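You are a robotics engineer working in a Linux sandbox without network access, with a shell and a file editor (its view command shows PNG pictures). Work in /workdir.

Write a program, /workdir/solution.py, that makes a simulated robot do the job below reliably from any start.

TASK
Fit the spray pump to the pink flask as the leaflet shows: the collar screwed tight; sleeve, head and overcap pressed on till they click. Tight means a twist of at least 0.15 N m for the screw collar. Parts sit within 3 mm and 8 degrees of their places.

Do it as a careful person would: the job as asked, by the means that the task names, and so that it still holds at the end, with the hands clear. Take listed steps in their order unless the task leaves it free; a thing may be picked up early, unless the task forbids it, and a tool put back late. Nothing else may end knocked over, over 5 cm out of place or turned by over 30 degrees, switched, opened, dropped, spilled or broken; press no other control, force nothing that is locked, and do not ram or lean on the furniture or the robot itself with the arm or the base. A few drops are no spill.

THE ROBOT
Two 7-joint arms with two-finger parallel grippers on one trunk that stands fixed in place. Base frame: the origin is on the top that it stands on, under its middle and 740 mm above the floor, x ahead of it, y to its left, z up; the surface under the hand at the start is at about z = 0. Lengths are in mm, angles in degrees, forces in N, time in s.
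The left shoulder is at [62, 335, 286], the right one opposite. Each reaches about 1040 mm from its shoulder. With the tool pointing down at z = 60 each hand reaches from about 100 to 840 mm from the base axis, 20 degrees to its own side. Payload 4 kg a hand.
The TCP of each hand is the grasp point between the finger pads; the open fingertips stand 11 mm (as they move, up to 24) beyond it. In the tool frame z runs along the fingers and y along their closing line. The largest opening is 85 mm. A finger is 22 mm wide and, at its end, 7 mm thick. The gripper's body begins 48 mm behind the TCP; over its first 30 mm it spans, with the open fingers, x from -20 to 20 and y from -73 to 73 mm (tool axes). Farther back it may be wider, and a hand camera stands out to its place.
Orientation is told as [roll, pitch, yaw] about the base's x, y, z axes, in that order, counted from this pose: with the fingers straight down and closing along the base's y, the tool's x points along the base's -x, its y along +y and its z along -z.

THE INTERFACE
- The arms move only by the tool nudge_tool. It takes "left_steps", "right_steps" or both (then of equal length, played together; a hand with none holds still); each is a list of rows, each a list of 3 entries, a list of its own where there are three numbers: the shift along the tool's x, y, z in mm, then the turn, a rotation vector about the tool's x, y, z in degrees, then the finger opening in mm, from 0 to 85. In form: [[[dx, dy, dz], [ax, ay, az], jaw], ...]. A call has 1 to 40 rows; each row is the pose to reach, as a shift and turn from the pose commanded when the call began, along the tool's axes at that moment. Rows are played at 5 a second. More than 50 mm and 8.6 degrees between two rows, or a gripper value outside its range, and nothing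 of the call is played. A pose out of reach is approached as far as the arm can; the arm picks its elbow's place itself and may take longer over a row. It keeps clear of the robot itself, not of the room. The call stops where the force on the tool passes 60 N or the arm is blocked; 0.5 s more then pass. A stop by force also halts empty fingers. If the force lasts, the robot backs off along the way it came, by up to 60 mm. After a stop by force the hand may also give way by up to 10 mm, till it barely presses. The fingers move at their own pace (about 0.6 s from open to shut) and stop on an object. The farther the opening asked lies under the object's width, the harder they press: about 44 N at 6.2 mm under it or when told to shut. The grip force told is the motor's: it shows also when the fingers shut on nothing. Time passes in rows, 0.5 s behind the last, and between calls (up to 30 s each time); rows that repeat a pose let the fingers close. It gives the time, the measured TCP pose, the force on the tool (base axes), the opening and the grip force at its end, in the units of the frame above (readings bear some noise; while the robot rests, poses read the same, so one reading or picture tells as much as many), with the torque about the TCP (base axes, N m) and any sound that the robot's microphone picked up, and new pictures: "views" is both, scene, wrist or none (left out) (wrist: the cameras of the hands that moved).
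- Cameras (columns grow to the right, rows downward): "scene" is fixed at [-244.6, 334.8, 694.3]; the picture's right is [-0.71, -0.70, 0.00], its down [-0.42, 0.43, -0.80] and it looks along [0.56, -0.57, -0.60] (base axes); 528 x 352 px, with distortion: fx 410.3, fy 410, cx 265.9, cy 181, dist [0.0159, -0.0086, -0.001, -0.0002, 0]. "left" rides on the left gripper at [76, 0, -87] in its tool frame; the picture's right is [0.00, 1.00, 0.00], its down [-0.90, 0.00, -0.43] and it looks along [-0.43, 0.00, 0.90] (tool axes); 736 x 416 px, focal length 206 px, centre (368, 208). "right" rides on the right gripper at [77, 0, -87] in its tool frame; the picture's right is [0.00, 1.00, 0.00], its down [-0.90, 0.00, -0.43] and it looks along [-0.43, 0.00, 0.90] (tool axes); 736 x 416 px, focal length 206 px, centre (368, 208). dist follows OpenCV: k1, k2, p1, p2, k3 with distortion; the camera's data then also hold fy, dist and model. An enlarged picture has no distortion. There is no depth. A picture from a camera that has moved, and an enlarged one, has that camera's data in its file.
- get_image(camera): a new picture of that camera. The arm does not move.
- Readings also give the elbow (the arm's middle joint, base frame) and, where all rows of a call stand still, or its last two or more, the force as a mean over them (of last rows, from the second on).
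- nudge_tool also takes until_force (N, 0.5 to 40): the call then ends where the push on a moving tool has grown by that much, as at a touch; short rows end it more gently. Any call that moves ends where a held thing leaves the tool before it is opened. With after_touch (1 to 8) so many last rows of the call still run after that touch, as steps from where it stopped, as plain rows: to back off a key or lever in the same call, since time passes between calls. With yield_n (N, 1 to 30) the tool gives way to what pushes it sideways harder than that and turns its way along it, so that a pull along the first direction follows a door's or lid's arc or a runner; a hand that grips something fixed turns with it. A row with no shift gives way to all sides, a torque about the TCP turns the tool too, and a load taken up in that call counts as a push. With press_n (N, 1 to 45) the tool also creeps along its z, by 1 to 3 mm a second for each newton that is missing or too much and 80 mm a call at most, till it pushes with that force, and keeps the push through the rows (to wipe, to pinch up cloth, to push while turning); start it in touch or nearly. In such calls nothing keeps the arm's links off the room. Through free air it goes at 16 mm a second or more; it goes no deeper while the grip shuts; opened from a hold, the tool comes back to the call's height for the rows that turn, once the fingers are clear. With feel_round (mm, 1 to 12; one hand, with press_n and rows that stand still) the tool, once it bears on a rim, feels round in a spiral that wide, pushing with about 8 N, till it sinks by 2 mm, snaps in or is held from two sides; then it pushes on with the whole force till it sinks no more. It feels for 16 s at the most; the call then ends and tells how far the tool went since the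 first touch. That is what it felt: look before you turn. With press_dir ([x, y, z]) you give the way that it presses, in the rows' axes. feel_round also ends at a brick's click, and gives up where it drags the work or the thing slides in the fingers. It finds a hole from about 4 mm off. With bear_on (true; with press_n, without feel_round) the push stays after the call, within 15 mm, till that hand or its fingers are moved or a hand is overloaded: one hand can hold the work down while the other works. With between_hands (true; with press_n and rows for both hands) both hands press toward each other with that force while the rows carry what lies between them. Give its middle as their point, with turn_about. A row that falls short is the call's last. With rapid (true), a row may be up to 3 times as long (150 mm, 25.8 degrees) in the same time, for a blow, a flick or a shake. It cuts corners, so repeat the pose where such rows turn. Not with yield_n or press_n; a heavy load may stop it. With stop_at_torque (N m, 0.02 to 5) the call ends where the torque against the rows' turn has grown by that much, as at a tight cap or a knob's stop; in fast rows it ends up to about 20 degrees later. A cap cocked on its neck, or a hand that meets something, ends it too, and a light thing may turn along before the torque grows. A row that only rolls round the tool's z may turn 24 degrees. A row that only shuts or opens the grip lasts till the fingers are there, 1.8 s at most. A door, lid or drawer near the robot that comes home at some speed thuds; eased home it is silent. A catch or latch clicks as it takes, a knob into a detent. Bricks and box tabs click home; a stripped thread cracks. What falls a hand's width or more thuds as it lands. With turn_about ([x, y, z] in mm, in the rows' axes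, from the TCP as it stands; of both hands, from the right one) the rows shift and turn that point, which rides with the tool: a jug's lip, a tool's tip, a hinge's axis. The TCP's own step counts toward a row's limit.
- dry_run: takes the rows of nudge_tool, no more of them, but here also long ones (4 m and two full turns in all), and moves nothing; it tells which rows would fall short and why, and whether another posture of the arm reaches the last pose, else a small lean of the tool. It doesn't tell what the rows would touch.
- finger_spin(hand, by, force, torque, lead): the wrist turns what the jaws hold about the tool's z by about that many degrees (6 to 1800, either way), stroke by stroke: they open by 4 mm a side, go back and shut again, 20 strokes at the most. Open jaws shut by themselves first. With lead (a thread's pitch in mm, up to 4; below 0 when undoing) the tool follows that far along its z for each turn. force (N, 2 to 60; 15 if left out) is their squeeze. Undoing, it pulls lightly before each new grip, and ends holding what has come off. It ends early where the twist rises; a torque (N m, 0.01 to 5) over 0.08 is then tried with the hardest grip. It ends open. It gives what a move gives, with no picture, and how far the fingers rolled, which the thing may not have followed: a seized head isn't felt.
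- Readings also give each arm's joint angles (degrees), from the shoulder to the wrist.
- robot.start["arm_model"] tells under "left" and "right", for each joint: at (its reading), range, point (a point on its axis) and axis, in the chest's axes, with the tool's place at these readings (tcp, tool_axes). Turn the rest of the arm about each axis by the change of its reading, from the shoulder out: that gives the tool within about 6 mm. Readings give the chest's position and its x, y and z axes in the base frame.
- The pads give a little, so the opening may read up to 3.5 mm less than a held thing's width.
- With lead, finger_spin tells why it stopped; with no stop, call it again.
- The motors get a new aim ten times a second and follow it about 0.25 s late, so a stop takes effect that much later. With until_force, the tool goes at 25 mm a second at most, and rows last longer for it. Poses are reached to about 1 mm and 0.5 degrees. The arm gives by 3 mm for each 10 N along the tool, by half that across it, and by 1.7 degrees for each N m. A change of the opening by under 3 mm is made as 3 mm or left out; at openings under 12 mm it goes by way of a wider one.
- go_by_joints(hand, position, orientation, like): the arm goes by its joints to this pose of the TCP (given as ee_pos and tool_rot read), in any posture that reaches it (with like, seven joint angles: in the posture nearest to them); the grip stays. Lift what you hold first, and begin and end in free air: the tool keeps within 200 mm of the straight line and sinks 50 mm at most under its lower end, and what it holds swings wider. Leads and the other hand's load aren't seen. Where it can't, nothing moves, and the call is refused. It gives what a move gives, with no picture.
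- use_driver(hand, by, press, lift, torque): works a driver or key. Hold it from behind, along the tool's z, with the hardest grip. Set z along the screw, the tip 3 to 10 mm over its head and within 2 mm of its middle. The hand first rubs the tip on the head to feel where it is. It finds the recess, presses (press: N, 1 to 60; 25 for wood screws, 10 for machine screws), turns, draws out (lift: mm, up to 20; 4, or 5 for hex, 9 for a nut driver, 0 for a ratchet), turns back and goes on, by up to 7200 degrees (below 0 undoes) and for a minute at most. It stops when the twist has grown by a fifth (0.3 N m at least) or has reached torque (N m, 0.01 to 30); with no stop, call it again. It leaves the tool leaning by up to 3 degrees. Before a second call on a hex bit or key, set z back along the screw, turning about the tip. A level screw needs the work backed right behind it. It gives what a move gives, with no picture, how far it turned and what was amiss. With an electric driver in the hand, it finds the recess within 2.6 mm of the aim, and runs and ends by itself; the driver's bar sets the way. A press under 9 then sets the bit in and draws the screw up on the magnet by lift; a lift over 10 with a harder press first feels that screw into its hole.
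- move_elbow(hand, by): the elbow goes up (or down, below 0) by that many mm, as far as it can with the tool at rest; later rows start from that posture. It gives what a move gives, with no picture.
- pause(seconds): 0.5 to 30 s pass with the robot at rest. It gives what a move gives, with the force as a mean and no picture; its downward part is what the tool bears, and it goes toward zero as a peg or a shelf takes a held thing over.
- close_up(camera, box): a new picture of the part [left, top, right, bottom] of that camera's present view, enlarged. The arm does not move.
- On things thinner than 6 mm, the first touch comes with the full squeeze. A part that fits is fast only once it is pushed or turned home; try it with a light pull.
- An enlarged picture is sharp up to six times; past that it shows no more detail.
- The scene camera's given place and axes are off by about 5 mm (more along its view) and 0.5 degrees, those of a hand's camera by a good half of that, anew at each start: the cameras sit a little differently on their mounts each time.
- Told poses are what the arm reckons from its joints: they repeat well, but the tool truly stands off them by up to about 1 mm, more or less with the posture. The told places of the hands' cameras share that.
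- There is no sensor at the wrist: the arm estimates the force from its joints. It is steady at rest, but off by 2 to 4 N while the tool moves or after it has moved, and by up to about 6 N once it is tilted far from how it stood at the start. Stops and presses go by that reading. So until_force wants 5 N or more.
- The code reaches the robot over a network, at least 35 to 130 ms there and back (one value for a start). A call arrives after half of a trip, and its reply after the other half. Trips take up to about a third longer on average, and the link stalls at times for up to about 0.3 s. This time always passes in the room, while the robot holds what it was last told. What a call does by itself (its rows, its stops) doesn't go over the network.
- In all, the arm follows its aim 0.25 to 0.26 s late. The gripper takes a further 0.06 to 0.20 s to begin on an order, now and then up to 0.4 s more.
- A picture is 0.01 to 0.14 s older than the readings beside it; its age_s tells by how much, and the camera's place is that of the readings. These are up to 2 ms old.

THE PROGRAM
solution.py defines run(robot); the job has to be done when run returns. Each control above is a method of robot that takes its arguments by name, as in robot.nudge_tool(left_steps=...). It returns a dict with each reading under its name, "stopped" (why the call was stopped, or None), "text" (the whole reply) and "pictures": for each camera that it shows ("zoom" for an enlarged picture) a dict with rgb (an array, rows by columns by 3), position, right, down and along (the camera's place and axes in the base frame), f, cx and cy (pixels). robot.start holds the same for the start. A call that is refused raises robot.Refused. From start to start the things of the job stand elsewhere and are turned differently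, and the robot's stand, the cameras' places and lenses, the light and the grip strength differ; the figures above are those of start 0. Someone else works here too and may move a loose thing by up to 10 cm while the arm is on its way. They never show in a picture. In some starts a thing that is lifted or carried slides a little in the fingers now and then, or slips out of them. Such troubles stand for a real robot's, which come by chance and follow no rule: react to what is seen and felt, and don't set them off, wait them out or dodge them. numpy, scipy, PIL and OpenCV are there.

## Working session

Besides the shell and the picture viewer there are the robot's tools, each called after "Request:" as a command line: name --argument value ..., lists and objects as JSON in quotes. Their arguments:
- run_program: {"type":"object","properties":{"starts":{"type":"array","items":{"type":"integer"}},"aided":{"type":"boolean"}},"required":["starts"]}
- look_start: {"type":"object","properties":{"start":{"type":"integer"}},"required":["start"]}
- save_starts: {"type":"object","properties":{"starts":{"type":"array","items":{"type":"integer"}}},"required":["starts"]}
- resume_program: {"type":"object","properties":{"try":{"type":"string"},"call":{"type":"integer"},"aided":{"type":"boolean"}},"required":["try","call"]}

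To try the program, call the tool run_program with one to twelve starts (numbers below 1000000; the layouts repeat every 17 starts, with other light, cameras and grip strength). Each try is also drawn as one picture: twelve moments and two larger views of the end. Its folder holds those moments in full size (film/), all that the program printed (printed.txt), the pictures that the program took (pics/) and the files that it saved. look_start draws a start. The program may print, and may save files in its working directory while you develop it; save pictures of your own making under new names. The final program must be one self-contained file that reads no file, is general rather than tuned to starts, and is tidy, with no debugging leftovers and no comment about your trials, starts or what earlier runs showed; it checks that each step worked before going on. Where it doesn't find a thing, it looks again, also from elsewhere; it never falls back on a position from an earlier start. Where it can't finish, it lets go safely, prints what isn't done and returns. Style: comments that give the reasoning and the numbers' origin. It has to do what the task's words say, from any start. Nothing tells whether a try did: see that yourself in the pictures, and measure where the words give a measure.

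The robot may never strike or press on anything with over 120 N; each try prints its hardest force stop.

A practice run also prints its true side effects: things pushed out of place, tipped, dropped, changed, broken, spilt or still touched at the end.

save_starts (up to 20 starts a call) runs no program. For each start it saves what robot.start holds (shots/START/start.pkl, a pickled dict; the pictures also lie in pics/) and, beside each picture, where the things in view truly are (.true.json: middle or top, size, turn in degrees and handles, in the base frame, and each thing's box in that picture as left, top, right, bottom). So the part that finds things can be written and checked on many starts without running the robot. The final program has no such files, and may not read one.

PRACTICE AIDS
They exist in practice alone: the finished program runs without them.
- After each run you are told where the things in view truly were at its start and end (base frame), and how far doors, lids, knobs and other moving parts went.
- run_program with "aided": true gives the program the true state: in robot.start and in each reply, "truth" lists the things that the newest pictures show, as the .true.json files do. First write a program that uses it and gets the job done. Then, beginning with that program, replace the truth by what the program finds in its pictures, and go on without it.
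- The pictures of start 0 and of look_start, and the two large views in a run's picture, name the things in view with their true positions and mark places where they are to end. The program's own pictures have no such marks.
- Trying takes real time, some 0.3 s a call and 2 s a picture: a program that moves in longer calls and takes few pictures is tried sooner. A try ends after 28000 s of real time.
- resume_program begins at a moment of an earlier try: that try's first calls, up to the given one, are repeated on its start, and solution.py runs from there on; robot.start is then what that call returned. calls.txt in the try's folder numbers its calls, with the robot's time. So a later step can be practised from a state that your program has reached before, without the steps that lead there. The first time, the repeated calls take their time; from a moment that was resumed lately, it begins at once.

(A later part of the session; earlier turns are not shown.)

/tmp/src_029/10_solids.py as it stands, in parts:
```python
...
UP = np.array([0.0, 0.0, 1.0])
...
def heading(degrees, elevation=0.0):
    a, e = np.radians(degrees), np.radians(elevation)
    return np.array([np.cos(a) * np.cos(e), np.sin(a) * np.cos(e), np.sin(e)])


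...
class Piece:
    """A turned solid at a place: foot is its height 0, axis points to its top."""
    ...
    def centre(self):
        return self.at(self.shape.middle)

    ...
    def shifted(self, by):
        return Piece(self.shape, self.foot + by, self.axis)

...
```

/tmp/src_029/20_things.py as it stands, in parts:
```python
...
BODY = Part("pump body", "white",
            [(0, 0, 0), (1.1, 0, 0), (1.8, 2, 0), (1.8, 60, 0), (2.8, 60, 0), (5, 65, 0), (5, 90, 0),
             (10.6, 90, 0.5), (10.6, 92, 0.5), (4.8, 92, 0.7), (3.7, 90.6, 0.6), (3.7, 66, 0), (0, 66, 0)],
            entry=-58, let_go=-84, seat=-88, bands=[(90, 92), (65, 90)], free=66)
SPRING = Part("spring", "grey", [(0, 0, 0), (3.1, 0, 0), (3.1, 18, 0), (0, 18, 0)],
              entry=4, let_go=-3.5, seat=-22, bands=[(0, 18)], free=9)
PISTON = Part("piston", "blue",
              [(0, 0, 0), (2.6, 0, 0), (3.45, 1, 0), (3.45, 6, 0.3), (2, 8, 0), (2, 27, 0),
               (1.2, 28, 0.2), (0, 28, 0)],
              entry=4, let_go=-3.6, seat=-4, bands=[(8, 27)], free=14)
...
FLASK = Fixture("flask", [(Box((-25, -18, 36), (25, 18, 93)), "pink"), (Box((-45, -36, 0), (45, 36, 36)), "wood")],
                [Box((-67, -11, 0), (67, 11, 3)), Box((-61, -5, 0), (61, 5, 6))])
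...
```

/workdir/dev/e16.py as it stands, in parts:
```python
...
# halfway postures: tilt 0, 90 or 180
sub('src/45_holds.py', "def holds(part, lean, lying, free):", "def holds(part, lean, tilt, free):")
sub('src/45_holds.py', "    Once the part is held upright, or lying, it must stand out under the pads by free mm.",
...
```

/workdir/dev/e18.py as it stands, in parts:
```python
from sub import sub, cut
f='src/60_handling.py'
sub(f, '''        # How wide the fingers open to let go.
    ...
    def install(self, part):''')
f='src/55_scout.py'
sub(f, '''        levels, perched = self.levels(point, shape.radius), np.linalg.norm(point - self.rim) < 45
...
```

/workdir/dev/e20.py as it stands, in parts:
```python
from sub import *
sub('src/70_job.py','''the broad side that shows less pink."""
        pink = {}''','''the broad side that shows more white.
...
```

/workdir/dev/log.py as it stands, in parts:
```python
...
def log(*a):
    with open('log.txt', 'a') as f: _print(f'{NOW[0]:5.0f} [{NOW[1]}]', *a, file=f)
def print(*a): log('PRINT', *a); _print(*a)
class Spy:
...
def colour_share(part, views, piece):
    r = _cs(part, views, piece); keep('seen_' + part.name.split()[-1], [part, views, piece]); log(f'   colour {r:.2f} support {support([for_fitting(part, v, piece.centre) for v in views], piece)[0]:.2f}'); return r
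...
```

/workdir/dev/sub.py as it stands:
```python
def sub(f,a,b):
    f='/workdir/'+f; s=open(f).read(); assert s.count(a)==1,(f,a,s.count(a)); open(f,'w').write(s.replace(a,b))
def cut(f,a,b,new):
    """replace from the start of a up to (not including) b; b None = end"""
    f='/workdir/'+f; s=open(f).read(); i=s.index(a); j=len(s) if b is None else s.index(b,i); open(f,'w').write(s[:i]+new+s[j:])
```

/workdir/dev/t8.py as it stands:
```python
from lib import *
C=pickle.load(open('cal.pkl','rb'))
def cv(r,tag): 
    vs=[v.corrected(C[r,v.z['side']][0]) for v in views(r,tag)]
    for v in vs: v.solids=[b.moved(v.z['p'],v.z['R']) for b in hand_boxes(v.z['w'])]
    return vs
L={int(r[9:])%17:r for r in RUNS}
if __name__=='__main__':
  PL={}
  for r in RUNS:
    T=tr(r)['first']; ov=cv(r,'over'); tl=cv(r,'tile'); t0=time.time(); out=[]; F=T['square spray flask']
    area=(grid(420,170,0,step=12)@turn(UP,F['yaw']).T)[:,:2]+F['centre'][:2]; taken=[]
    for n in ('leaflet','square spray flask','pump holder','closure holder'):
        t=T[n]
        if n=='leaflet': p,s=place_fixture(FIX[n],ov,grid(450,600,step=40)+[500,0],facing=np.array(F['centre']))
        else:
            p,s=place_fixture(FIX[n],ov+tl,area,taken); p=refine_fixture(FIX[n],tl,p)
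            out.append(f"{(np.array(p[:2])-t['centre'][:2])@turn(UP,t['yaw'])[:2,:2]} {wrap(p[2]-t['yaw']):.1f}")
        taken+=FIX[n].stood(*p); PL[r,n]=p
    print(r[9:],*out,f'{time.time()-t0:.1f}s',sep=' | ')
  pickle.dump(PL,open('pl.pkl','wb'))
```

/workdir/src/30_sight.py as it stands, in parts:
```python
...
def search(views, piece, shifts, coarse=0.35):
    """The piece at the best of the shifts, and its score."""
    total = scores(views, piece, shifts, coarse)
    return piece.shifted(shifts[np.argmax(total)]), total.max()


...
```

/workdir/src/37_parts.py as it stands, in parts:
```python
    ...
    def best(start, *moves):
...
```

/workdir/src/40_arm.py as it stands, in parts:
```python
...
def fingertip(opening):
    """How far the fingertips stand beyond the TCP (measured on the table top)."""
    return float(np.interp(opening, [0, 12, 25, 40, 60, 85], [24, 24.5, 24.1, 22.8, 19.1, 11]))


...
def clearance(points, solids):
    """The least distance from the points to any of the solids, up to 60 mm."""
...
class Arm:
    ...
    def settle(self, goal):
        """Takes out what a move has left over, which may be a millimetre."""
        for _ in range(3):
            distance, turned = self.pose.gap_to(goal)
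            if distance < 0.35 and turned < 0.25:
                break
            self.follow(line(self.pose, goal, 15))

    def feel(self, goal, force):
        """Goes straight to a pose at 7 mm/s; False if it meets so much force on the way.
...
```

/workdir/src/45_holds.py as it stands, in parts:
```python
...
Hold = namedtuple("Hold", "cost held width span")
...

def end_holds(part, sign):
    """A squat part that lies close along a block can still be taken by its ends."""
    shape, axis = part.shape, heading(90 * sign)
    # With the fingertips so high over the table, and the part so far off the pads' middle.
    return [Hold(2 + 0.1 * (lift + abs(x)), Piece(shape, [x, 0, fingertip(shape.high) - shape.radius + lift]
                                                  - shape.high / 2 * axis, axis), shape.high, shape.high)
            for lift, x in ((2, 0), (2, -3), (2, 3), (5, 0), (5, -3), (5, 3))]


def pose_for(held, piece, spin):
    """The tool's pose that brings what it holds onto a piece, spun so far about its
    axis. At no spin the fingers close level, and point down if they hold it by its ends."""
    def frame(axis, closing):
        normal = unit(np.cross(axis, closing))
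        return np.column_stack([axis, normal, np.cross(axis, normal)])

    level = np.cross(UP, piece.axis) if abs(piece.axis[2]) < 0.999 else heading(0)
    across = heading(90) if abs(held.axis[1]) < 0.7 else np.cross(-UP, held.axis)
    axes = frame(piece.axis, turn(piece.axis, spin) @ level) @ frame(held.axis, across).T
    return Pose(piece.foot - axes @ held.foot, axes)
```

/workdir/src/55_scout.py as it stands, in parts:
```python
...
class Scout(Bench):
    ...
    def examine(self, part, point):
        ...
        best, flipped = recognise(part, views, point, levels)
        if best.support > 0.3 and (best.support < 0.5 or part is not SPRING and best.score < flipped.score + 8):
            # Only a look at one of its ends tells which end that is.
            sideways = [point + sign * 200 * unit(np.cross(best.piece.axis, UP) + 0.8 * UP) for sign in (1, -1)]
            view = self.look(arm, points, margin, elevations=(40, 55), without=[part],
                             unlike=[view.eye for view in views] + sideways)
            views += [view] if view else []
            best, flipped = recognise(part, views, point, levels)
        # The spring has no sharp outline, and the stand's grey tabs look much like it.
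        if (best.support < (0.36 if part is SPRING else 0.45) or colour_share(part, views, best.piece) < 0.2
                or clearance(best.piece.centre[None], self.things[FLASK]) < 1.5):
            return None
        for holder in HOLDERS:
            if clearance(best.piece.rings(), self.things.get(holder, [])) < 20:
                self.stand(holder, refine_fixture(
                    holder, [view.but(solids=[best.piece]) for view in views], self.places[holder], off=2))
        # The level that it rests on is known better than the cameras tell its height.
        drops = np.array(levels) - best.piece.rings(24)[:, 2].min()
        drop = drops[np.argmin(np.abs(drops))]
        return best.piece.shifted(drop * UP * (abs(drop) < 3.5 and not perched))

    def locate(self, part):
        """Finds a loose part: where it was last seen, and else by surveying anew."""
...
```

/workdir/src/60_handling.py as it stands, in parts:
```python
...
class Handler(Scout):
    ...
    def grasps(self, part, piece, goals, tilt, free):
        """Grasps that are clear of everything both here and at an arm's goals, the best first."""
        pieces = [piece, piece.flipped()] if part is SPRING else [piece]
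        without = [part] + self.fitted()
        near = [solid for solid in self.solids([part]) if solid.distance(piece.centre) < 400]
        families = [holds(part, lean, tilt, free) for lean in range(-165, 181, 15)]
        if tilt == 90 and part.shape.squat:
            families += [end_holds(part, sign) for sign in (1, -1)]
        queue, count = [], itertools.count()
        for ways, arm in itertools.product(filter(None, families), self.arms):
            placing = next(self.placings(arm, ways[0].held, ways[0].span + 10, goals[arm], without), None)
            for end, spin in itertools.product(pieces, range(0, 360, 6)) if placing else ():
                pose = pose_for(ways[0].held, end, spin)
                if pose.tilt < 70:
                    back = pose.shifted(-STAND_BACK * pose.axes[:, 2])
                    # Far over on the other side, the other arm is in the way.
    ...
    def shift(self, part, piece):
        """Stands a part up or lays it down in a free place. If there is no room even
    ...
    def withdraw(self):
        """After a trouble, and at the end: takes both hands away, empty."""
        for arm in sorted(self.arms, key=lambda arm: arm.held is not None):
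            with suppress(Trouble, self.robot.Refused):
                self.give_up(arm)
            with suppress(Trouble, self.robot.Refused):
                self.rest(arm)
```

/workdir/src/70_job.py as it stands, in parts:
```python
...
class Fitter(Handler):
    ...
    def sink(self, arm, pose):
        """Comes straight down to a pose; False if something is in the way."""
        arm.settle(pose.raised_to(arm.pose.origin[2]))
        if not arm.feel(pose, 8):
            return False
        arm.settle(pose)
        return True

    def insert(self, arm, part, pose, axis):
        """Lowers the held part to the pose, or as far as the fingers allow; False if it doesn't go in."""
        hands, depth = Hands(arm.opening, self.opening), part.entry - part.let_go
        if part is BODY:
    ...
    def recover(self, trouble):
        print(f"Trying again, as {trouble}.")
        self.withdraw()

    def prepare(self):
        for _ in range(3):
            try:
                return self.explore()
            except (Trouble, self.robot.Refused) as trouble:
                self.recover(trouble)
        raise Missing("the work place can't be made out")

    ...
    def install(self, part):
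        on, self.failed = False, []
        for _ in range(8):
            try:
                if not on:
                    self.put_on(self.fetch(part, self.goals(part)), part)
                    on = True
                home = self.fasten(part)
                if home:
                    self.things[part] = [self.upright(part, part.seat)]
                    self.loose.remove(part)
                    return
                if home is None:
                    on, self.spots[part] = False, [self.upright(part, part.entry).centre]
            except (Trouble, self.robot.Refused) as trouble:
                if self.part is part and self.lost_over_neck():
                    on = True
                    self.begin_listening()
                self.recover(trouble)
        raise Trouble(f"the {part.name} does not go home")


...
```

```bash
cd /workdir; grep -E "PRINT|DROP|RAISED|overcap|Missing" runs/038_start11/log.txt | grep -v "carry.*DROPPED\|as DROPPED" | sed -E 's/ +/ /g' | cut -c1-260; echo; cat runs/038_start11/printed.txt | tail -5; echo; grep -E "piston" runs/038_start15/log.txt | grep -v YAW | tail -12 | sed -E 's/ +/ /g' | cut -c1-200;  grep -E "survey" runs/038_start15/log.txt | tail -1| sed -E 's/ +/ /g'; grep -E "examine spring" runs/038_start0/log.txt | tail -2 | sed -E 's/ +/ /g'; cat dev/t56.py
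```

```text
 overcap[ 381. -182. 19.] seal[335. 324. 6.] sleeve[ 207. -194. 12.] piston[170. 204. 23.] collar[232. 83. 12.] head[326. -10. 7.] pump body[213. 332. 92.] spring[387. 59. 4.] cpu7
 177 [110] DROP seal ([300.5 48.1 192.2] t15.0 y-50) 17.9
 seal[411. 51. 6.] overcap[ 376. -177. 19.] sleeve[ 205. -193. 12.] piston[168. 207. 23.] collar[233. 83. 12.] head[326. -10. 7.] pump body[216. 333. 92.] spring[388. 59. 4.] cpu7
 650 [361] DROP spring ([300.4 48.9 179.7] t0.2 y-50) 2.0
 sleeve[ 203. -193. 12.] overcap[ 377. -185. 19.] piston[171. 206. 23.] collar[235. 82. 12.] head[328. -10. 7.] spring[390. 59. 4.] cpu15
 1031 [572] DROP collar ([300. 49.4 177.6] t0.1 y60) 23.0
 overcap[ 381. -182. 19.] sleeve[ 207. -194. 12.] collarNone head[326. -9. 7.] cpu6
 overcap[ 376. -177. 19.] sleeve[ 204. -192. 12.] collar[ 390. -194. 12.] head[327. -10. 7.] cpu6
 sleeve[ 203. -193. 12.] overcap[ 377. -185. 19.] collarNone head[328. -10. 7.] cpu13
 overcap[ 381. -182. 19.] sleeve[ 207. -194. 12.] collar[ 377. -166. 12.] head[326. -10. 7.] cpu6
 1329 [751] examine overcap [ 380.96 -182.04 19. ] -> <[ 380.79 -181.07 0. ] ax[-0. -0. 1.]> T[381.0, -181.0, 21.0] tilt0 z[0.0, 41.0] 
 1338 [755] sharpen right overcap <[ 380.79 -181.07 0. ] ax[-0. -0. 1.]> -> <[ 380.74 -181.46 -0. ] ax[-0. -0. 1.]> T[381.0, -181.0, 21.0] tilt0 z[0.0, 41.0] 
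 1358 [767] take overcap G(right held<[ 0. 0. 49.36] ax[ 0. 0. -1.]> spin330 open47) -> None w36.7 ([ 379.9 -181.9 119.9] t0.4 y60) T[381.0, -181.0, 91.0] tilt0 z[71.0, 112.0] 
 1361 [769] carry right [36] 45 RAISED Trouble('the right hand did not get where it should (the held thing left the tool)')
 1361 [769] set_down right overcap [36] RAISED Trouble('the right hand did not get where it should (the held thing left the tool)') T[515.0, -160.0, 24.0] tilt0 z[3.0, 44.0]
 1361 [769] PRINT Trying again, as the right hand did not get where it should (the held thing left the tool).
 overcapNone sleeve[ 204. -192. 12.] collarNone head[327. -10. 7.] cpu6
 overcapNone sleeve[ 203. -193. 12.] collarNone head[326. -10. 7.] cpu12
 overcapNone sleeve[ 207. -194. 12.] collarNone head[326. -10. 7.] cpu6
 overcapNone sleeve[ 204. -192. 12.] collarNone head[326. -10. 7.] cpu5
 1571 [923] install collar RAISED Missing('the collar is nowhere to be seen') T[-208.0, 911.0, -727.0] tilt180 z[-740.0, -715.0]
 1571 [923] PRINT Stopped, as the collar is nowhere to be seen. Not fitted: collar, sleeve, head, overcap.

Trying again, as DROPPED.
Trying again, as DROPPED.
Trying again, as DROPPED.
Trying again, as the right hand did not get where it should (the held thing left the tool).
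Stopped, as the collar is nowhere to be seen. Not fitted: collar, sleeve, head, overcap.

 906 [516] pick NONE piston 90 1
 906 [516] PRINT Trying again, as there is no way to take the piston.
 930 [526] examine piston [376.18 206.39 3.16] -> <[388.4 199.92 3.45] ax[-0.86 0.51 0. ]> T[376.0, 205.0, 3.0] tilt94 z[-3.0, 8.0] cpu3
 930 [526] pick NONE piston 0 14
 930 [526] pick NONE piston 90 1
 930 [526] PRINT Trying again, as there is no way to take the piston.
 955 [536] examine piston [376.36 207.06 3.45] -> <[387.65 198.61 4.53] ax[-0.82 0.57 -0.09]> T[376.0, 205.0, 3.0] tilt94 z[-3.0, 8.0] cpu3
 955 [536] pick NONE piston 0 14
 955 [536] pick NONE piston 90 1
 955 [536] PRINT Trying again, as there is no way to take the piston.
 974 [541] install piston RAISED Trouble('the piston does not go home') T[376.0, 205.0, 3.0] tilt94 z[-3.0, 8.0]
 974 [541] PRINT Stopped, as the piston does not go home. Not fitted: piston, collar, sleeve, head, overcap.
 792 [465] survey -> None flask[349.92 100.13 270.01] walls[347.24 104.86 271.12] leaflet[587.41 82.49 266.7 ] pump holder[319.34 300.62 289.77] closure holder[ 340.22 -120.26 90.12]
 868 [518] examine spring [351.72 -69.62 3.1 ] -> <[350.29 -78.04 3.1 ] ax[ 0.16 0.99 -0. ]> T[352.0, -69.0, 3.0] tilt90 z[-1.0, 8.0] cpu8
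 909 [532] examine spring [351.7 -69.15 3.1 ] -> <[350.36 -78.09 3.1 ] ax[ 0.16 0.99 -0. ]> T[352.0, -69.0, 3.0] tilt90 z[-1.0, 8.0] cpu8
import sys
from t19 import *
def poses(p, xy):
    s=p.shape; o=np.append(xy,0.); out={}
    if p not in (BODY,): out['up']=Piece(s,o); out['inv']=Piece(s,o+s.high*UP,-UP)
    for b in (20,140,260):
        el={SEAL:30,BODY:6,PISTON:-3,COLLAR:0}.get(p,0)
        pc=Piece(s,o,heading(b,el)); pc=pc.shifted(o-pc.centre); pc=pc.shifted(-UP*pc.rings(24)[:,2].min()); out[f'ly{b}']=pc
    return out
def job(a):
    l,pi,xy=a; p=PARTS[pi]; b,P=bench(l)
    for q in PARTS[:pi]: b.loose.remove(q); b.things[q]=[Piece(q.shape,b.rim+q.seat*UP)]
    out=[]
    for n,pc in poses(p,xy).items():
        if clearance(pc.rings(),b.solids([p]))<1: continue
        chain=''
        for _ in range(4):
            b.things[p]=[pc]
            name,g=first(b,p,pc)
            if not g: chain+='!!'; break
            chain+=name
            if name=='F': break
            goals=b.table_goals(g.arm,p,pc,{'S':0,'L':90,'I':180}[name])
            c,pose=next(b.placings(g.arm,g.hold.held,g.opening,goals,b.fitted()+[p]),(None,None))
            if pose is None: chain+='?'; break
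            pc=g.hold.held.moved(*pose)
            if p is SEAL and name=='L': pc=Piece(p.shape,pc.foot,heading(azimuth(pc.axis),30)); pc=pc.shifted(-UP*pc.rings(24)[:,2].min())
        out.append(f'{n}:{chain}')
    return f'{p.name:9s} {xy} '+' '.join(out)
if __name__=='__main__':
    from multiprocessing import Pool
    parts=[int(c) for c in sys.argv[1]]
    with Pool(2) as Q:
        for r in Q.imap(job,[(10,pi,xy) for pi in parts for xy in eval(sys.argv[2])]): print(r,flush=True)
```

```bash
cd /workdir; W=200 dev/L 038_start11 1150 1335 "dry_run|rehome|YAW" | grep -v "^ .*survey"; cat dev/t19.py; sed -n 1,200p src/37_parts.py
```

```text
 1164 [649] recognise -> [A(7 0.57 <[381.2 -189.17 25.1 ] ax[-0 -0 -1.]>) A(-3 0.14 <[379.3 -189.03 0.23] ax[0 0 1.]>)] T[-208, 911, -727] tilt180 z[-740, -715] 
 1164 [649] colour 0.00 support 0.57
 1164 [649] examine collar [390.36 -194.49 12 ] -> None T[-208, 911, -727] tilt180 z[-740, -715] 
 1287 [742] recognise -> [A(6 0.54 <[387.52 -165.18 20.85] ax[-0.48 -0.76 -0.43]>) A(0 0.00 <[371.52 -188.25 6.03] ax[0.48 0.76 0.43]>)] T[-208, 911, -727] tilt180 z[-740, -715] 
 1293 [745] recognise -> [A(6 0.54 <[387.52 -165.18 20.85] ax[-0.48 -0.76 -0.43]>) A(0 0.00 <[371.52 -188.25 6.03] ax[0.48 0.76 0.43]>)] T[-208, 911, -727] tilt180 z[-740, -715] 
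 1293 [745] colour 0.46 support 0.54
 1293 [745] examine collar [377.31 -166.03 12 ] -> <[387.52 -165.18 20.96] ax[-0.48 -0.76 -0.43]> T[-208, 911, -727] tilt180 z[-740, -715] cpu5
 1293 [745] pick NONE collar 0 4
 1293 [745] pick NONE collar 0 1
 1293 [745] pick NONE collar 90 1
 1293 [745] pick NONE collar 180 1
 1329 [751] recognise -> [A(235 0.72 <[380.79 -181.07 -0.18] ax[-0 -0 1.]>) A(159 0.55 <[380.82 -181.09 39.45] ax[0 0 -1.]>)] T[381, -181, 21] tilt0 z[0, 41] 
 1329 [751] colour 0.43 support 0.72
 1329 [751] examine overcap [380.96 -182.04 19 ] -> <[380.79 -181.07 0 ] ax[-0 -0 1.]> T[381, -181, 21] tilt0 z[0, 41] 
from t8 import *
PL=pickle.load(open('pl.pkl','rb')); RR=pickle.load(open('rec.pkl','rb'))
class R:
    def __init__(s,l): s.start=pickle.load(open(f'/workdir/shots/{l}/start.pkl','rb'))
def bench(l):
    r=L[l]; T=tr(r)['first']; b=Fitter(R(l))
    for n,f in FIX.items(): b.stand(f,np.array(T[n]['centre'][:2]+[T[n]['yaw']]))
    b.stand(WALLS,b.places[FLASK]); b.rim=np.append(b.places[FLASK][:2],RIM); b.things[NECK]=[Piece(NECK,b.rim)]
    P={}
    for n,p in NAMES.items():
        pc=Piece(p.shape,*RR[r][n]); t=tr(r)['last'][n]
        if l==7 and p is SLEEVE: pc=Piece(p.shape,T[n]['centre'][:2]+[0.])
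        else: pc=pc.shifted(np.array(t['centre'])-pc.at(p.shape.high/2) if (l,p)!=(6,HEAD) else 0)
        z=pc.rings(24)[:,2].min(); lv=np.array([0,8,12,16]); pc=pc.shifted(UP*(lv-z)[np.argmin(abs(lv-z))])
        P[p]=pc; b.things[p]=[pc]
    return b,P
def first(b,p,pc):
    g=b.goals(p)
    for name,goals,lying,free in (('F',{a:g for a in b.arms},0,p.free),('S',{a:b.table_goals(a,p,pc,0) for a in b.arms},0,1),('L',{a:b.table_goals(a,p,pc,90) for a in b.arms},90,1),('I',{a:b.table_goals(a,p,pc,180) for a in b.arms},180,1))[::1 if p.shape.squat else 2]:
        gr=next(b.grasps(p,pc,goals,lying,free),None)
        if gr: return name,gr
    return None,None
def job(l):
    b,P=bench(l); out=[]
    for p in PARTS:
        t0=time.time(); name,g=first(b,p,P[p])
        if g:
            pose=pose_for(g.hold.held,g.piece,g.spin); h=g.hold.held; lean=np.degrees(np.arctan2(h.axis[0],-h.axis[2]))
            room=Hands(g.hold.width,g.opening).room(pose,b.solids([p])); low=pose.place(hand_points(g.hold.width))[:,2].min()
            if l==1 or name!='F' or abs(lean)>1 or room<5 or g.hold.cost>1 or pose.tilt>2: out.append(f"{p.name} {name}{g.arm.side[0]} a{lean:.0f} t{pose.tilt:.0f} c{g.hold.cost:.1f} x{h.centre[0]:.1f} room{room:.1f} low{low:.1f} {time.time()-t0:.0f}s")
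        else: out.append(p.name+f' NONE {time.time()-t0:.0f}s')
        b.loose.remove(p); b.things[p]=[Piece(p.shape,b.rim+p.seat*UP)]
    return l,out
if __name__=='__main__':
    from multiprocessing import Pool
    with Pool(2) as Q:
        for l,out in Q.imap(job,range(17)): print(l,*out,sep=' | ')


def blobs(view, part, wood):
    """Where the part's colour shows, as pairs of a misfit in size and a point.
    Whatever lies on the view's solids is left out, and wood may bear the part."""
    height, width = view.rgb.shape[:2]
    if "covered" not in view.cache:
        pixels = np.stack(np.meshgrid(np.arange(2, width, 4), np.arange(2, height, 4)), -1)
        covered = view.hidden(view.on_level(pixels.reshape(-1, 2), 1)).reshape(pixels.shape[:2])
        covered = cv2.dilate(covered.astype(np.uint8), np.ones((3, 3), np.uint8))
        view.cache["covered"] = cv2.resize(covered, (width, height), interpolation=cv2.INTER_NEAREST) > 0
    mask = (coloured(view, part.colour) & ~view.cache["covered"]).astype(np.uint8)
    # Close the gaps between the spring's turns, then wipe out the fringes of edges.
    brush = disc(view, view.on_level((width / 2, height / 2), 0), 2.5)
    mask = cv2.morphologyEx(cv2.morphologyEx(mask, cv2.MORPH_CLOSE, brush), cv2.MORPH_OPEN, brush)
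    _, labels, stats, middles = cv2.connectedComponentsWithStats(mask)
    ground = coloured(view, "table") | coloured(view, "wood")
    shape, found = part.shape, []
    for label, (area, pixel) in enumerate(zip(stats[1:, cv2.CC_STAT_AREA], middles[1:]), 1):
        above = min(shape.radius, shape.middle)
        sight = view.on_level(pixel, np.arange(100, above, -1.0)[:, None])
        borne = [box.distance(sight - above * UP) < 0 for box in wood]
        point = sight[np.argmax(np.any(borne + [np.arange(len(sight)) == len(sight) - 1], axis=0))]
        size = area / view.scale(point) ** 2 * (view.ray(pixel) @ view.axes[:, 2])
        misfit = abs(np.log(size / np.sqrt(shape.area * np.pi * shape.radius ** 2)))
        # A part has table or wood all round it. Shade and glare, which have no colour
        # either, lie against something else.
        near = cv2.dilate((labels == label).astype(np.uint8), brush)
        rim = cv2.dilate(near, brush, iterations=2) > near
        misfit += (4 if part.colour in PALE else 1) * (1 - ground[rim].sum() / (rim.sum() + 1))
        if misfit < 3:
            found.append((misfit, point))
    return found


def sightings(views, parts, wood, within):
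    """For each part, the places within a box where it may be, the likeliest first."""
    seen = {part: [(misfit, point) for view in views for misfit, point in blobs(view, part, wood)
                   if within.distance(point) < 0] for part in parts}
    places = {}
    # The plainest parts choose first, and the others are unlikely to lie in the same place.
    for part in sorted(parts, key=lambda part: (PALE.get(part.colour, 0),
                                                min((misfit for misfit, _ in seen[part]), default=0))):
        found = [(misfit + 2 * any(np.linalg.norm((point - spots[0])[:2]) < other.shape.radius + 8
                                   for other, spots in places.items() if spots), point)
                 for misfit, point in seen[part]]
        places[part] = []
        for _, point in sorted(found, key=lambda entry: entry[0]):
            if all(np.linalg.norm(point - known) > 20 for known in places[part]):
                places[part].append(point)
    return places


def for_fitting(part, view, point):
    """The view to fit a part in. For the spring, its thin wire is made into a solid."""
    if part is not SPRING:
        return view
    image = cv2.GaussianBlur(np.sqrt(view.rgb.astype(np.float32) + 4), (0, 0), 1.0)
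    brush = disc(view, point, 2.6)
    thin = cv2.morphologyEx(image, cv2.MORPH_CLOSE, brush) - cv2.morphologyEx(image, cv2.MORPH_OPEN, brush)
    return view.repainted((14 * np.tanh(np.linalg.norm(thin, axis=2, keepdims=True) / 4)) ** 2 * np.ones(3))


def settled(views, piece, tips):
    """A piece that is about right, fitted to the views. tips tells by how many degrees
    it may be off: turned about the vertical, and tipped."""
    reach = max(piece.size / 2 * np.radians(max(tips)), 0.5)
    for reaches in ((reach, 0.7 * reach), (0.7, 0.5, 0.4, 0.3)):
        piece, _ = search(views, piece, grid(2, 2, 2, step=0.3))
        piece = nudged(piece, refine(lambda x: [(view, nudged(piece, x)) for view in views],
                                     [2, 2, 2, *tips], reaches=reaches))
    return piece


Answer = namedtuple("Answer", "score support piece")


def recognise(part, views, point, levels):
    """How the part lies near a point, with its lowest spot on one of the levels: the
    best answer, and then the one that has it turned end for end."""
    shape = part.shape
    views = [for_fitting(part, view, point) for view in views]
    coarse = float(np.clip(Piece(shape, point).size / 45, 0.35, 0.9))

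    def answer(piece, tips):
        piece = settled(views, piece, tips)
        share, score = support(views, piece)
        # A part that stands or lies flat is likelier than one that leans, and the
        # spring's vague outline is little proof of a lean.
        return Answer(score + (0.3 if part is SPRING else 0.12) * abs(score) * (tips[1] < 1), share, piece), tips

    def answers(axes, tips):
        tried = []
        for axis in axes:
            piece = Piece(shape, point - shape.middle * axis, axis)
            for drop in np.array(levels) - piece.rings(24)[:, 2].min():
                tried.append(search(views, piece.shifted(drop * UP), grid(18, 18, 0, step=coarse), coarse))
        return [answer(piece, tips) for piece, _ in sorted(tried, key=lambda entry: -entry[1])[:4]]

    found = answers([UP, -UP], (0.02, 0.02))
    if max(entry.support for entry, _ in found) < 0.6:
        found += answers([heading(bearing) for bearing in range(0, 360, 8)], (5, 0.02))
        found += answers([heading(bearing, elevation) for elevation in range(-83, 84, 11)
                          for bearing in np.arange(0, 360, 11 / np.cos(np.radians(elevation)))], (6, 6))
    best, tips = max(found, key=lambda entry: entry[0].score)
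    flipped, _ = answer(best.piece.flipped(), tips)
    return sorted([best, flipped], key=lambda entry: -entry.score)


def colour_share(part, views, piece):
    """How much of what shows of a piece has the part's colour, or glares."""
    shape, shares = piece.shape, []
    middles = Shape(np.column_stack([(shape.start + shape.end) / 2 + 0.2 * shape.normal, shape.weight]))
    points = Piece(middles, piece.foot, piece.axis).rings(24)
    for view in views:
        mask = coloured(view, part.colour) | (view.rgb.min(2) > 225)
        values, inside = sampled(view, mask, points)
        shares += list(values[inside & ~view.behind([piece]).hidden(points)])
    return np.mean(shares) if shares else 0.0


def slid(views, held, axes):
    """Roughly where a held piece has got to. Between flat pads it can only slide along
    them and tip about their closing line, which is the last of the axes."""
    views, detail = [view.veiled(held.centre) for view in views], held.shape.detail
    # An outline holds good for 2.5 mm each way, so it is drawn anew every 5 mm.
    slides = grid(2.5, 2.5, 1.1, step=max(detail, 0.2)) @ axes.T

    def best(start, *moves):
        tried = []
        for move in itertools.product(*moves):
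            piece = nudged(start, np.array(move), axes)
            total = scores(views[:1], piece, slides, detail) + scores(views[1:], piece, slides, detail, slack=0.5)
            # Most often it sits as it was taken; any other place needs the better proof.
            total -= 0.3 * np.linalg.norm(piece.centre + slides - held.centre, axis=1)
            tipped = angle(piece.axis, held.axis)
            tried.append((total.max() - 0.15 * tipped - 3 * (tipped > 1.5), piece.shifted(slides[np.argmax(total)])))
        return max(tried, key=lambda entry: entry[0])[1]

    rough = best(held, range(-15, 16, 5), range(-10, 11, 5), [0], (0, 5, -5, 12, -12, 21, -21, 32, -32), [0])
    # The pump body, held by its thin flange, also hangs up to 3 degrees askew the other way.
    return best(rough, [0], [0], [0], np.arange(-6, 7, 1.5), range(-3, 4))


def fit_in_hand(views, held, tool, stack):
    """Fits a held part and the pieces under it to the same pictures, so that the
    cameras' errors drop out of the way from the one to the other.

    The first view is the holding hand's own, tool has that hand's axes, and the
    stack ends with the piece that the part goes onto. Gives the held piece, the
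    supports of both, and by how much that last piece stands off its place.
    """
    def showing(view, piece, pieces):
        return view.behind(other for other in pieces if other is not piece)

    offsets = []
    for view in views:
        shifts = grid(4, 4, 0, step=0.25) @ view.axes.T
        total = sum(scores([showing(view, piece, stack + [held])], piece, shifts) for piece in stack)
        offsets.append(shifts[np.argmax(total - 1.5 * (shifts ** 2).sum(1))])
    views = [view.but(eye=view.eye + offsets[0] - offset) for view, offset in zip(views, offsets)]

    axes = tool[:, [2, 0, 1]]
    held = slid(views, held, axes)

    def scene(x):
        piece = nudged(held, x, axes)
        under = [other.shifted(offsets[0] + x[5:8] + [*x[8:10], 0] * np.array(other is stack[-1]))
                 for other in stack]
        pairs = []
        for view, shift in zip(views, x[10:].reshape(-1, 3)):
            view = view.but(eye=view.eye + shift)
            pairs += [(showing(view, each, [piece] + under), each) for each in [piece] + under]
        return pairs

    spread = [2, 2, 0.5, 1.5, 0.5] + [1, 1, 0.7] + [0.2, 0.2] + [0.2] * 3 + [1] * 3 * (len(views) - 1)
    x = refine(scene, spread, reaches=np.minimum([1.2, 0.9, 0.6, 0.4, 0.3, 0.3], 3.5 * held.shape.detail))
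    own, mate = (scene(x)[first::len(stack) + 1] for first in (0, len(stack)))
    shares = [support([view for view, _ in pairs], pairs[0][1])[0] for pairs in (own, mate)]
    return own[0][1], shares, offsets[0] + x[5:8] + [*x[8:10], 0]


def nozzle_in(view, piece):
    """How dark the darkest spot at the nozzle's height is on the side of the head
    that faces the camera, from 0 to 1, and its bearing."""
    piece, _ = search([view], piece, grid(3, 3, 0, step=0.1) @ view.axes.T, coarse=0.15)
    bearings = azimuth(view.eye - piece.foot) + np.arange(-75, 76)
    ring = HEAD.shape.radius * np.array([heading(bearing) for bearing in bearings])
    spot, plain = (np.mean([sampled(view, view.rgb.mean(2), piece.at(h) + ring)[0] for h in heights], axis=0)
                   for heights in ((9.3, 10, 10.7), (6, 7)))
    # The nozzle is 2.6 mm wide, which makes 23 degrees.
    dark = np.convolve(np.clip(1 - spot / (plain + 1), 0, 1), np.hanning(33) / 16, "same")
    return dark.max(), bearings[np.argmax(dark)]
```

```bash
cd /workdir; cat > dev/t61.py <<'E'
import glob,re,collections,numpy as np
S=collections.defaultdict(list)
for f in sorted(glob.glob('/workdir/runs/0[23]*/log.txt')):
    sc=None
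    for l in open(f):
        m=re.search(r'recognise -> \[A\((-?\d+) ([\d.]+)',l)
        if m: sc=(int(m.group(1)),float(m.group(2)))
        m=re.search(r'examine ([a-z ]+) \[[^\]]*\] -> <\[([^\]]*)\]',l)
        if m and sc:
            t=re.search(r'T\[([^\]]*)\]',l); ok=None
            if t: ok=np.linalg.norm(np.array(m.group(2).split(),float)[:2]-np.array(t.group(1).split(','),float)[:2])<50
            S[m.group(1)].append((sc,ok,f.split('/')[-2],l.split()[0]))
for k,v in S.items():
    v.sort(key=lambda e:e[0]); print(k,len(v),'median',v[len(v)//2][0]); 
    for e in v[:5]: print('   ',e)
    for e in v[5:]:
        if e[1] is not None and not e[1]: print('    FALSE',e)
E
python3 dev/t61.py; grep -n "def support" -A22 src/30_sight.py
```

```text
seal 111 median (142, 0.78)
    ((73, 0.55), np.True_, '035_start67', '139')
    ((89, 0.59), np.True_, '035_start63', '134')
    ((89, 0.73), np.True_, '038_start11', '302')
    ((93, 0.7), np.True_, '037_start62', '291')
    ((102, 0.64), None, '029_start56', '140')
    FALSE ((134, 0.65), np.False_, '035_start61', '318')
    FALSE ((168, 0.75), np.False_, '035_start61', '214')
    FALSE ((171, 0.74), np.False_, '035_start61', '238')
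    FALSE ((171, 0.74), np.False_, '035_start61', '257')
    FALSE ((172, 0.74), np.False_, '035_start61', '277')
    FALSE ((173, 0.75), np.False_, '035_start61', '339')
    FALSE ((174, 0.75), np.False_, '035_start61', '297')
pump body 89 median (121, 0.77)
    ((79, 0.6), np.True_, '038_start13', '770')
    ((82, 0.61), np.True_, '035_start70', '238')
    ((89, 0.56), None, '028_start36', '456')
    ((90, 0.64), None, '029_start52', '239')
    ((93, 0.7), np.True_, '038_start6', '422')
spring 87 median (40, 0.69)
    ((17, 0.54), np.True_, '038_start10', '1044')
    ((23, 0.51), np.False_, '027_start6', '432')
    ((24, 0.43), np.True_, '038_start0', '868')
    ((26, 0.44), np.True_, '038_start0', '789')
    ((26, 0.51), np.True_, '038_start11', '820')
piston 107 median (49, 0.81)
    ((34, 0.56), np.True_, '027_start13', '562')
    ((36, 0.69), np.True_, '027_start13', '399')
    ((36, 0.69), np.True_, '038_start10', '1142')
    ((38, 0.58), np.True_, '038_start15', '906')
    ((38, 0.71), np.True_, '027_start11', '678')
collar 79 median (163, 0.71)
    ((6, 0.54), np.False_, '038_start11', '1293')
    ((104, 0.62), np.True_, '035_start63', '532')
    ((106, 0.59), None, '029_start52', '506')
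    ((108, 0.67), np.True_, '037_start80', '578')
    ((109, 0.56), np.True_, '037_start61', '524')
sleeve 74 median (264, 0.73)
    ((149, 0.62), np.True_, '038_start16', '969')
    ((162, 0.61), None, '029_start56', '699')
    ((163, 0.58), np.True_, '037_start55', '838')
    ((173, 0.69), np.True_, '038_start7', '1827')
    ((173, 0.76), np.True_, '038_start7', '1908')
head 88 median (77, 0.72)
    ((21, 0.69), np.True_, '037_start62', '1280')
    ((22, 0.67), np.True_, '037_start62', '1448')
    ((23, 0.69), np.True_, '037_start62', '1494')
    ((24, 0.7), np.True_, '037_start62', '1409')
    ((25, 0.69), np.True_, '037_start62', '1321')
overcap 73 median (232, 0.75)
    ((135, 0.56), None, '029_start56', '970')
    ((170, 0.74), np.True_, '035_start70', '1233')
    ((179, 0.62), None, '029_start37', '931')
    ((187, 0.64), None, '028_start50', '947')
    ((193, 0.65), np.True_, '027_start11', '1477')
221:def support(views, piece):
222-    """The share of a piece's edges that the views show, and a score for comparing
223-    poses, in which an edge that is missing counts against."""
224-    found = expected = 0.0
225-    for view in views:
226-        small = at_scale(view, piece, 0.2)
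227-        trace = Trace(small, piece, spacing_for(piece))
228-        if len(trace.points):
229-            slack = max(0.2 * small.scale(piece.centre), 0.8)
230-            found += trace.weight @ trace.response(np.linspace(-slack, slack, 5)).max(1)
231-            expected += trace.weight.sum()
232-    return found / max(expected, 8.0), found - 1.5 * CHANCE * expected
233-
234-
235-def nudged(piece, x, axes=np.eye(3)):
236-    """The piece, shifted by x[:3] along the axes, and tipped about its middle: by x[3]
237-    about the third axis, as far as that lies across it, and by x[4] the other way."""
238-    across = np.cross(piece.axis, axes[:, 2])
239-    across = unit(across) if np.linalg.norm(across) > 1e-3 else axes[:, 0]
240-    tip = x[3] * np.cross(across, piece.axis) + x[4] * across
241-    axis = Rotation.from_rotvec(tip, degrees=True).apply(piece.axis)
242-    return Piece(piece.shape, piece.centre + axes @ x[:3] - piece.shape.middle * axis, axis)
243-
```

```bash
cd /workdir; grep -n "squat" src/*.py; grep -n "class Piece" -A50 src/10_solids.py | head -80; cat > dev/e21.py <<'E'
from sub import *
sub('src/55_scout.py','''        # The spring has no sharp outline, and the stand's grey tabs look much like it.
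        if (best.support < (0.36 if part is SPRING else 0.45) or colour_share(part, views, best.piece) < 0.2
                or clearance(best.piece.centre[None], self.things[FLASK]) < 1.5):''','''        # The spring has no sharp outline, and the stand's grey tabs look much like it.
        # A low score means that hardly anything of the part would show, as of a shadow behind another.
        if (best.support < (0.36 if part is SPRING else 0.45) or best.score < 12
                or colour_share(part, views, best.piece) < 0.2
                or clearance(best.piece.centre[None], self.things[FLASK]) < 1.5):''')
sub('src/60_handling.py','''        if tilt == 90 and part.shape.squat:
            families''','''        if tilt == 90 and part is not BODY:
            families''')
sub('src/60_handling.py','''        else:
            arm.settle(pose)
        self.grip(arm, part, hold.width)''','''        else:
            arm.settle(pose)
            if part is PISTON and abs(piece.tilt - 90) < 30:
                # Its stem lies 2 mm high, and squirts out under fingers that stop a millimetre short.
                arm.feel(pose.shifted(-5 * UP), 6)
        self.grip(arm, part, hold.width)''')
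cut('src/45_holds.py','def end_holds','def pose_for','''def end_holds(part, sign):
    """A part that lies close along a block can still be taken by its ends."""
    shape, axis = part.shape, heading(90 * sign)
    # So far off the pads' middle, it is flush with the side of a finger.
    edge = max(12 - shape.radius, 3)
    # The fingertips stay over the table by lift.
    return [Hold(2 + 0.1 * (lift + abs(x)), Piece(shape, [x, 0, fingertip(shape.high) - shape.radius + lift]
                                                  - shape.high / 2 * axis, axis), shape.high, shape.high)
            for lift in ((2, 5) if shape.squat else (0.5, 1.5)) for x in (0, -edge, edge)]


''')
sub('src/70_job.py','''        on, self.failed = False, []
        for _ in range(8):''','''        on, self.failed = False, []
        for _ in range(12):''')
E
cd dev; python3 e21.py; cat > thin.py <<'E'

# ---- DEV: lays thin parts down and takes them again
_holds = holds
def run(robot):
    global holds
    f = Fitter(Spy(robot))
    f.prepare()
    _grip = f.grip
    def grip(arm, part, width):
        z = arm.pose.origin[2]; F = arm.force
        try: _grip(arm, part, width)
        finally: log('GRIP', part.name, width, arm.opening, 'tip', round(z - fingertip(12), 2), F, arm.force)
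    f.grip = grip
    for part, n in ((PISTON, 7), (SPRING, 4)):
        for k in range(n):
            holds = (lambda *a: []) if k and k % 2 == 0 or (part is SPRING and k) else _holds
            try: log('SHIFT', part.name, k, f.shift(part, f.locate(part)))
            except (Trouble, robot.Refused) as t: f.recover(t)
            except Missing as t: log('MISSING'); break
    f.withdraw()
E
cd ..; dev/build.sh dev/log.py dev/thin.py
```

```text
src/10_solids.py:125:        self.squat = 2.5 * self.radius > self.high - self.low
src/45_holds.py:47:    """A squat part that lies close along a block can still be taken by its ends."""
src/60_handling.py:88:        if tilt == 90 and part.shape.squat:
src/60_handling.py:236:        for tilt in (0, 90, 180) if part.shape.squat else (90,):
src/60_handling.py:265:            for tilt in (0, 90, 180) if part.shape.squat else (90, 0):
159:class Piece:
160-    """A turned solid at a place: foot is its height 0, axis points to its top."""
161-
162-    def __init__(self, shape, foot, axis=UP):
163-        self.shape, self.foot, self.axis = shape, np.array(foot, float), unit(axis)
164-        ends = np.array([self.at(shape.low), self.at(shape.high)])
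165-        extent = shape.radius * np.sqrt(np.maximum(1 - self.axis ** 2, 0))
166-        self.least, self.most = ends.min(0) - extent, ends.max(0) + extent
167-        self.size = np.hypot(2 * shape.radius, shape.high - shape.low)
168-
169-    def at(self, height):
170-        return self.foot + height * self.axis
171-
172-    @property
173-    def centre(self):
174-        return self.at(self.shape.middle)
175-
176-    @property
177-    def tilt(self):
178-        return angle(self.axis, UP)
179-
180-    def moved(self, origin, axes):
181-        return Piece(self.shape, origin + axes @ self.foot, axes @ self.axis)
182-
183-    def shifted(self, by):
184-        return Piece(self.shape, self.foot + by, self.axis)
185-
186-    def flipped(self):
187-        return Piece(self.shape, self.at(self.shape.high), -self.axis)
188-
189-    def carry(self, points, other):
190-        return other.foot + (points - self.foot) @ swing(self.axis, other.axis).T
191-
192-    def seen_from(self, origin, axes):
193-        return Piece(self.shape, axes.T @ (self.foot - origin), axes.T @ self.axis)
194-
195-    def rings(self, count=12):
196-        """Points round each corner of the profile."""
197-        a = np.arange(count) * 2 * np.pi / count
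198-        ring = np.column_stack([np.cos(a), np.sin(a), 0 * a]) @ frame_about(self.axis).T
199-        return np.concatenate([self.at(h) + r * ring for r, h in self.shape.start if r > 0])
200-
201-    def distance(self, points):
202-        """Distance to its outside, taken as a stack of cylinders."""
203-        h = (points - self.foot) @ self.axis
204-        r = np.sqrt(np.maximum(((points - self.foot) ** 2).sum(-1) - h * h, 0))
205-        best = np.full(h.shape, np.inf)
206-        shape = self.shape
207-        for (r0, h0), (r1, h1) in zip(shape.start[shape.outer], shape.end[shape.outer]):
208-            dr, dh = r - max(r0, r1), np.maximum(h0 - h, h - h1)
209-            outside = np.hypot(np.maximum(dr, 0), np.maximum(dh, 0))
2454 solution.py
```

Request:
run_program --starts '[7,4,2,15]' --aided true

```text
start 7: the program ran to its end; ended at 845 s after 548 calls; force stops 0; side effects: none; picture: runs/039_start7/film.png
truly, at the start (base frame, mm): neck seal middle [577.0, 37.0, 5.0], turned 99.0 degrees; pump body middle [875.0, -22.0, 54.0], turned -174.0 degrees; pump spring middle [692.0, -55.0, 9.0], turned -24.0 degrees; pump piston middle [738.0, -37.0, 30.0], turned -174.0 degrees; screw collar middle [715.0, 51.0, 13.0], turned -129.0 degrees; collar sleeve middle [524.0, -108.0, 11.0], turned -102.0 degrees; spray head middle [526.0, -12.0, 7.0], turned -124.0 degrees; spray overcap middle [291.0, -110.0, 21.0], turned -158.0 degrees; leaflet middle [587.0, -255.0, 133.0], turned 176.0 degrees; closure holder middle [380.0, -40.0, 9.0], turned -180.0 degrees; square spray flask middle [600.0, -50.0, 58.0], turned 180.0 degrees
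truly, at the end (base frame, mm): neck seal middle [577.0, 37.0, 5.0], turned 99.0 degrees; pump body middle [875.0, -22.0, 54.0], turned -174.0 degrees; pump spring middle [692.0, -55.0, 9.0], turned -24.0 degrees; screw collar middle [715.0, 51.0, 13.0], turned -129.0 degrees; collar sleeve middle [524.0, -108.0, 11.0], turned -102.0 degrees; spray head middle [526.0, -12.0, 7.0], turned -124.0 degrees; spray overcap middle [291.0, -110.0, 21.0], turned -158.0 degrees; leaflet middle [587.0, -251.0, 133.0], turned 175.0 degrees
Trying again, as the piston has been moved.
Trying again, as there is no way to carry the part.

start 4: the program ran to its end; ended at 784 s after 474 calls; force stops 0; side effects: none; picture: runs/039_start4/film.png
truly, at the start (base frame, mm): neck seal middle [370.0, 267.0, 5.0], turned 78.0 degrees; pump body middle [207.0, 300.0, 54.0], turned -74.0 degrees; pump spring middle [330.0, 294.0, 9.0], turned -178.0 degrees; pump piston middle [244.0, 167.0, 30.0], turned -74.0 degrees; screw collar middle [221.0, 80.0, 13.0], turned 73.0 degrees; collar sleeve middle [232.0, -293.0, 11.0], turned 112.0 degrees; spray head middle [341.0, 55.0, 7.0], turned -102.0 degrees; spray overcap middle [360.0, -150.0, 21.0], turned 70.0 degrees; square spray flask middle [300.0, 0.0, 58.0], turned -90.0 degrees; leaflet middle [546.0, 104.0, 133.0], turned -95.0 degrees; pump holder middle [225.0, 234.0, 41.0], turned -74.0 degrees; closure holder middle [290.0, -220.0, 9.0], turned -90.0 degrees
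truly, at the end (base frame, mm): neck seal middle [370.0, 267.0, 5.0], turned 78.0 degrees; pump body middle [207.0, 301.0, 54.0], turned -74.0 degrees; pump spring middle [362.0, 152.0, 3.0], turned -130.0 degrees; pump piston middle [148.0, -151.0, 3.0], turned -73.0 degrees; screw collar middle [221.0, 80.0, 13.0], turned 73.0 degrees; collar sleeve middle [232.0, -293.0, 11.0], turned 112.0 degrees; spray head middle [341.0, 55.0, 7.0], turned -102.0 degrees; spray overcap middle [360.0, -150.0, 21.0], turned 70.0 degrees; leaflet middle [546.0, 104.0, 133.0], turned -95.0 degrees; closure holder middle [290.0, -220.0, 9.0], turned -90.0 degrees
Trying again, as the right hand did not get where it should (the held thing left the tool).

start 2: the program ran to its end; ended at 756 s after 509 calls; force stops 0; side effects: none; picture: runs/039_start2/film.png
truly, at the start (base frame, mm): neck seal middle [417.0, 214.0, 5.0], turned -134.0 degrees; pump body middle [302.0, 272.0, 54.0], turned -96.0 degrees; pump piston middle [287.0, 134.0, 30.0], turned -96.0 degrees; screw collar middle [262.0, 76.0, 13.0], turned -25.0 degrees; collar sleeve middle [408.0, -181.0, 11.0], turned -24.0 degrees; spray head middle [193.0, -285.0, 19.0], turned -90.0 degrees; spray overcap middle [226.0, -154.0, 18.0], turned 170.0 degrees; pump holder middle [295.0, 204.0, 41.0], turned -96.0 degrees; leaflet middle [617.0, -107.0, 133.0], turned -104.0 degrees; square spray flask middle [350.0, -50.0, 58.0], turned -90.0 degrees; closure holder middle [213.0, -282.0, 9.0], turned -87.0 degrees
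truly, at the end (base frame, mm): neck seal middle [417.0, 214.0, 5.0], turned -134.0 degrees; pump body middle [302.0, 272.0, 54.0], turned -96.0 degrees; pump spring middle [500.0, 311.0, 3.0], turned 169.0 degrees; pump piston middle [466.0, 97.0, 3.0], turned -133.0 degrees; screw collar middle [262.0, 76.0, 13.0], turned -25.0 degrees; collar sleeve middle [408.0, -181.0, 11.0], turned -24.0 degrees; spray overcap middle [226.0, -154.0, 18.0], turned 170.0 degrees; pump holder middle [295.0, 204.0, 41.0], turned -96.0 degrees; leaflet middle [617.0, -107.0, 133.0], turned -104.0 degrees
Trying again, as the piston has been moved.

start 15: the program ran to its end; ended at 740 s after 470 calls; force stops 0; side effects: none; picture: runs/039_start15/film.png
truly, at the start (base frame, mm): neck seal middle [432.0, 383.0, 5.0], turned 70.0 degrees; pump body middle [296.0, 365.0, 54.0], turned -70.0 degrees; pump spring middle [436.0, 237.0, 9.0], turned 131.0 degrees; pump piston middle [343.0, 234.0, 30.0], turned -70.0 degrees; screw collar middle [440.0, 154.0, 13.0], turned 18.0 degrees; collar sleeve middle [425.0, -33.0, 11.0], turned -165.0 degrees; spray head middle [354.0, -264.0, 7.0], turned 128.0 degrees; spray overcap middle [267.0, -255.0, 21.0], turned 144.0 degrees; square spray flask middle [350.0, 100.0, 58.0], turned -90.0 degrees; leaflet middle [591.0, 78.0, 133.0], turned -93.0 degrees; closure holder middle [340.0, -120.0, 9.0], turned -90.0 degrees; pump holder middle [319.0, 300.0, 41.0], turned -70.0 degrees
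truly, at the end (base frame, mm): neck seal middle [432.0, 383.0, 5.0], turned 70.0 degrees; pump body middle [296.0, 365.0, 54.0], turned -70.0 degrees; pump spring middle [498.0, 460.0, 3.0], turned -168.0 degrees; pump piston middle [198.0, -170.0, 3.0], turned -67.0 degrees; screw collar middle [440.0, 154.0, 13.0], turned 18.0 degrees; collar sleeve middle [425.0, -33.0, 11.0], turned -165.0 degrees; spray head middle [354.0, -264.0, 7.0], turned 128.0 degrees; spray overcap middle [267.0, -255.0, 21.0], turned 144.0 degrees; pump holder middle [319.0, 300.0, 41.0], turned -70.0 degrees; leaflet middle [591.0, 78.0, 133.0], turned -93.0 degrees; square spray flask middle [350.0, 100.0, 58.0], turned -90.0 degrees
Trying again, as the piston has been moved.
```

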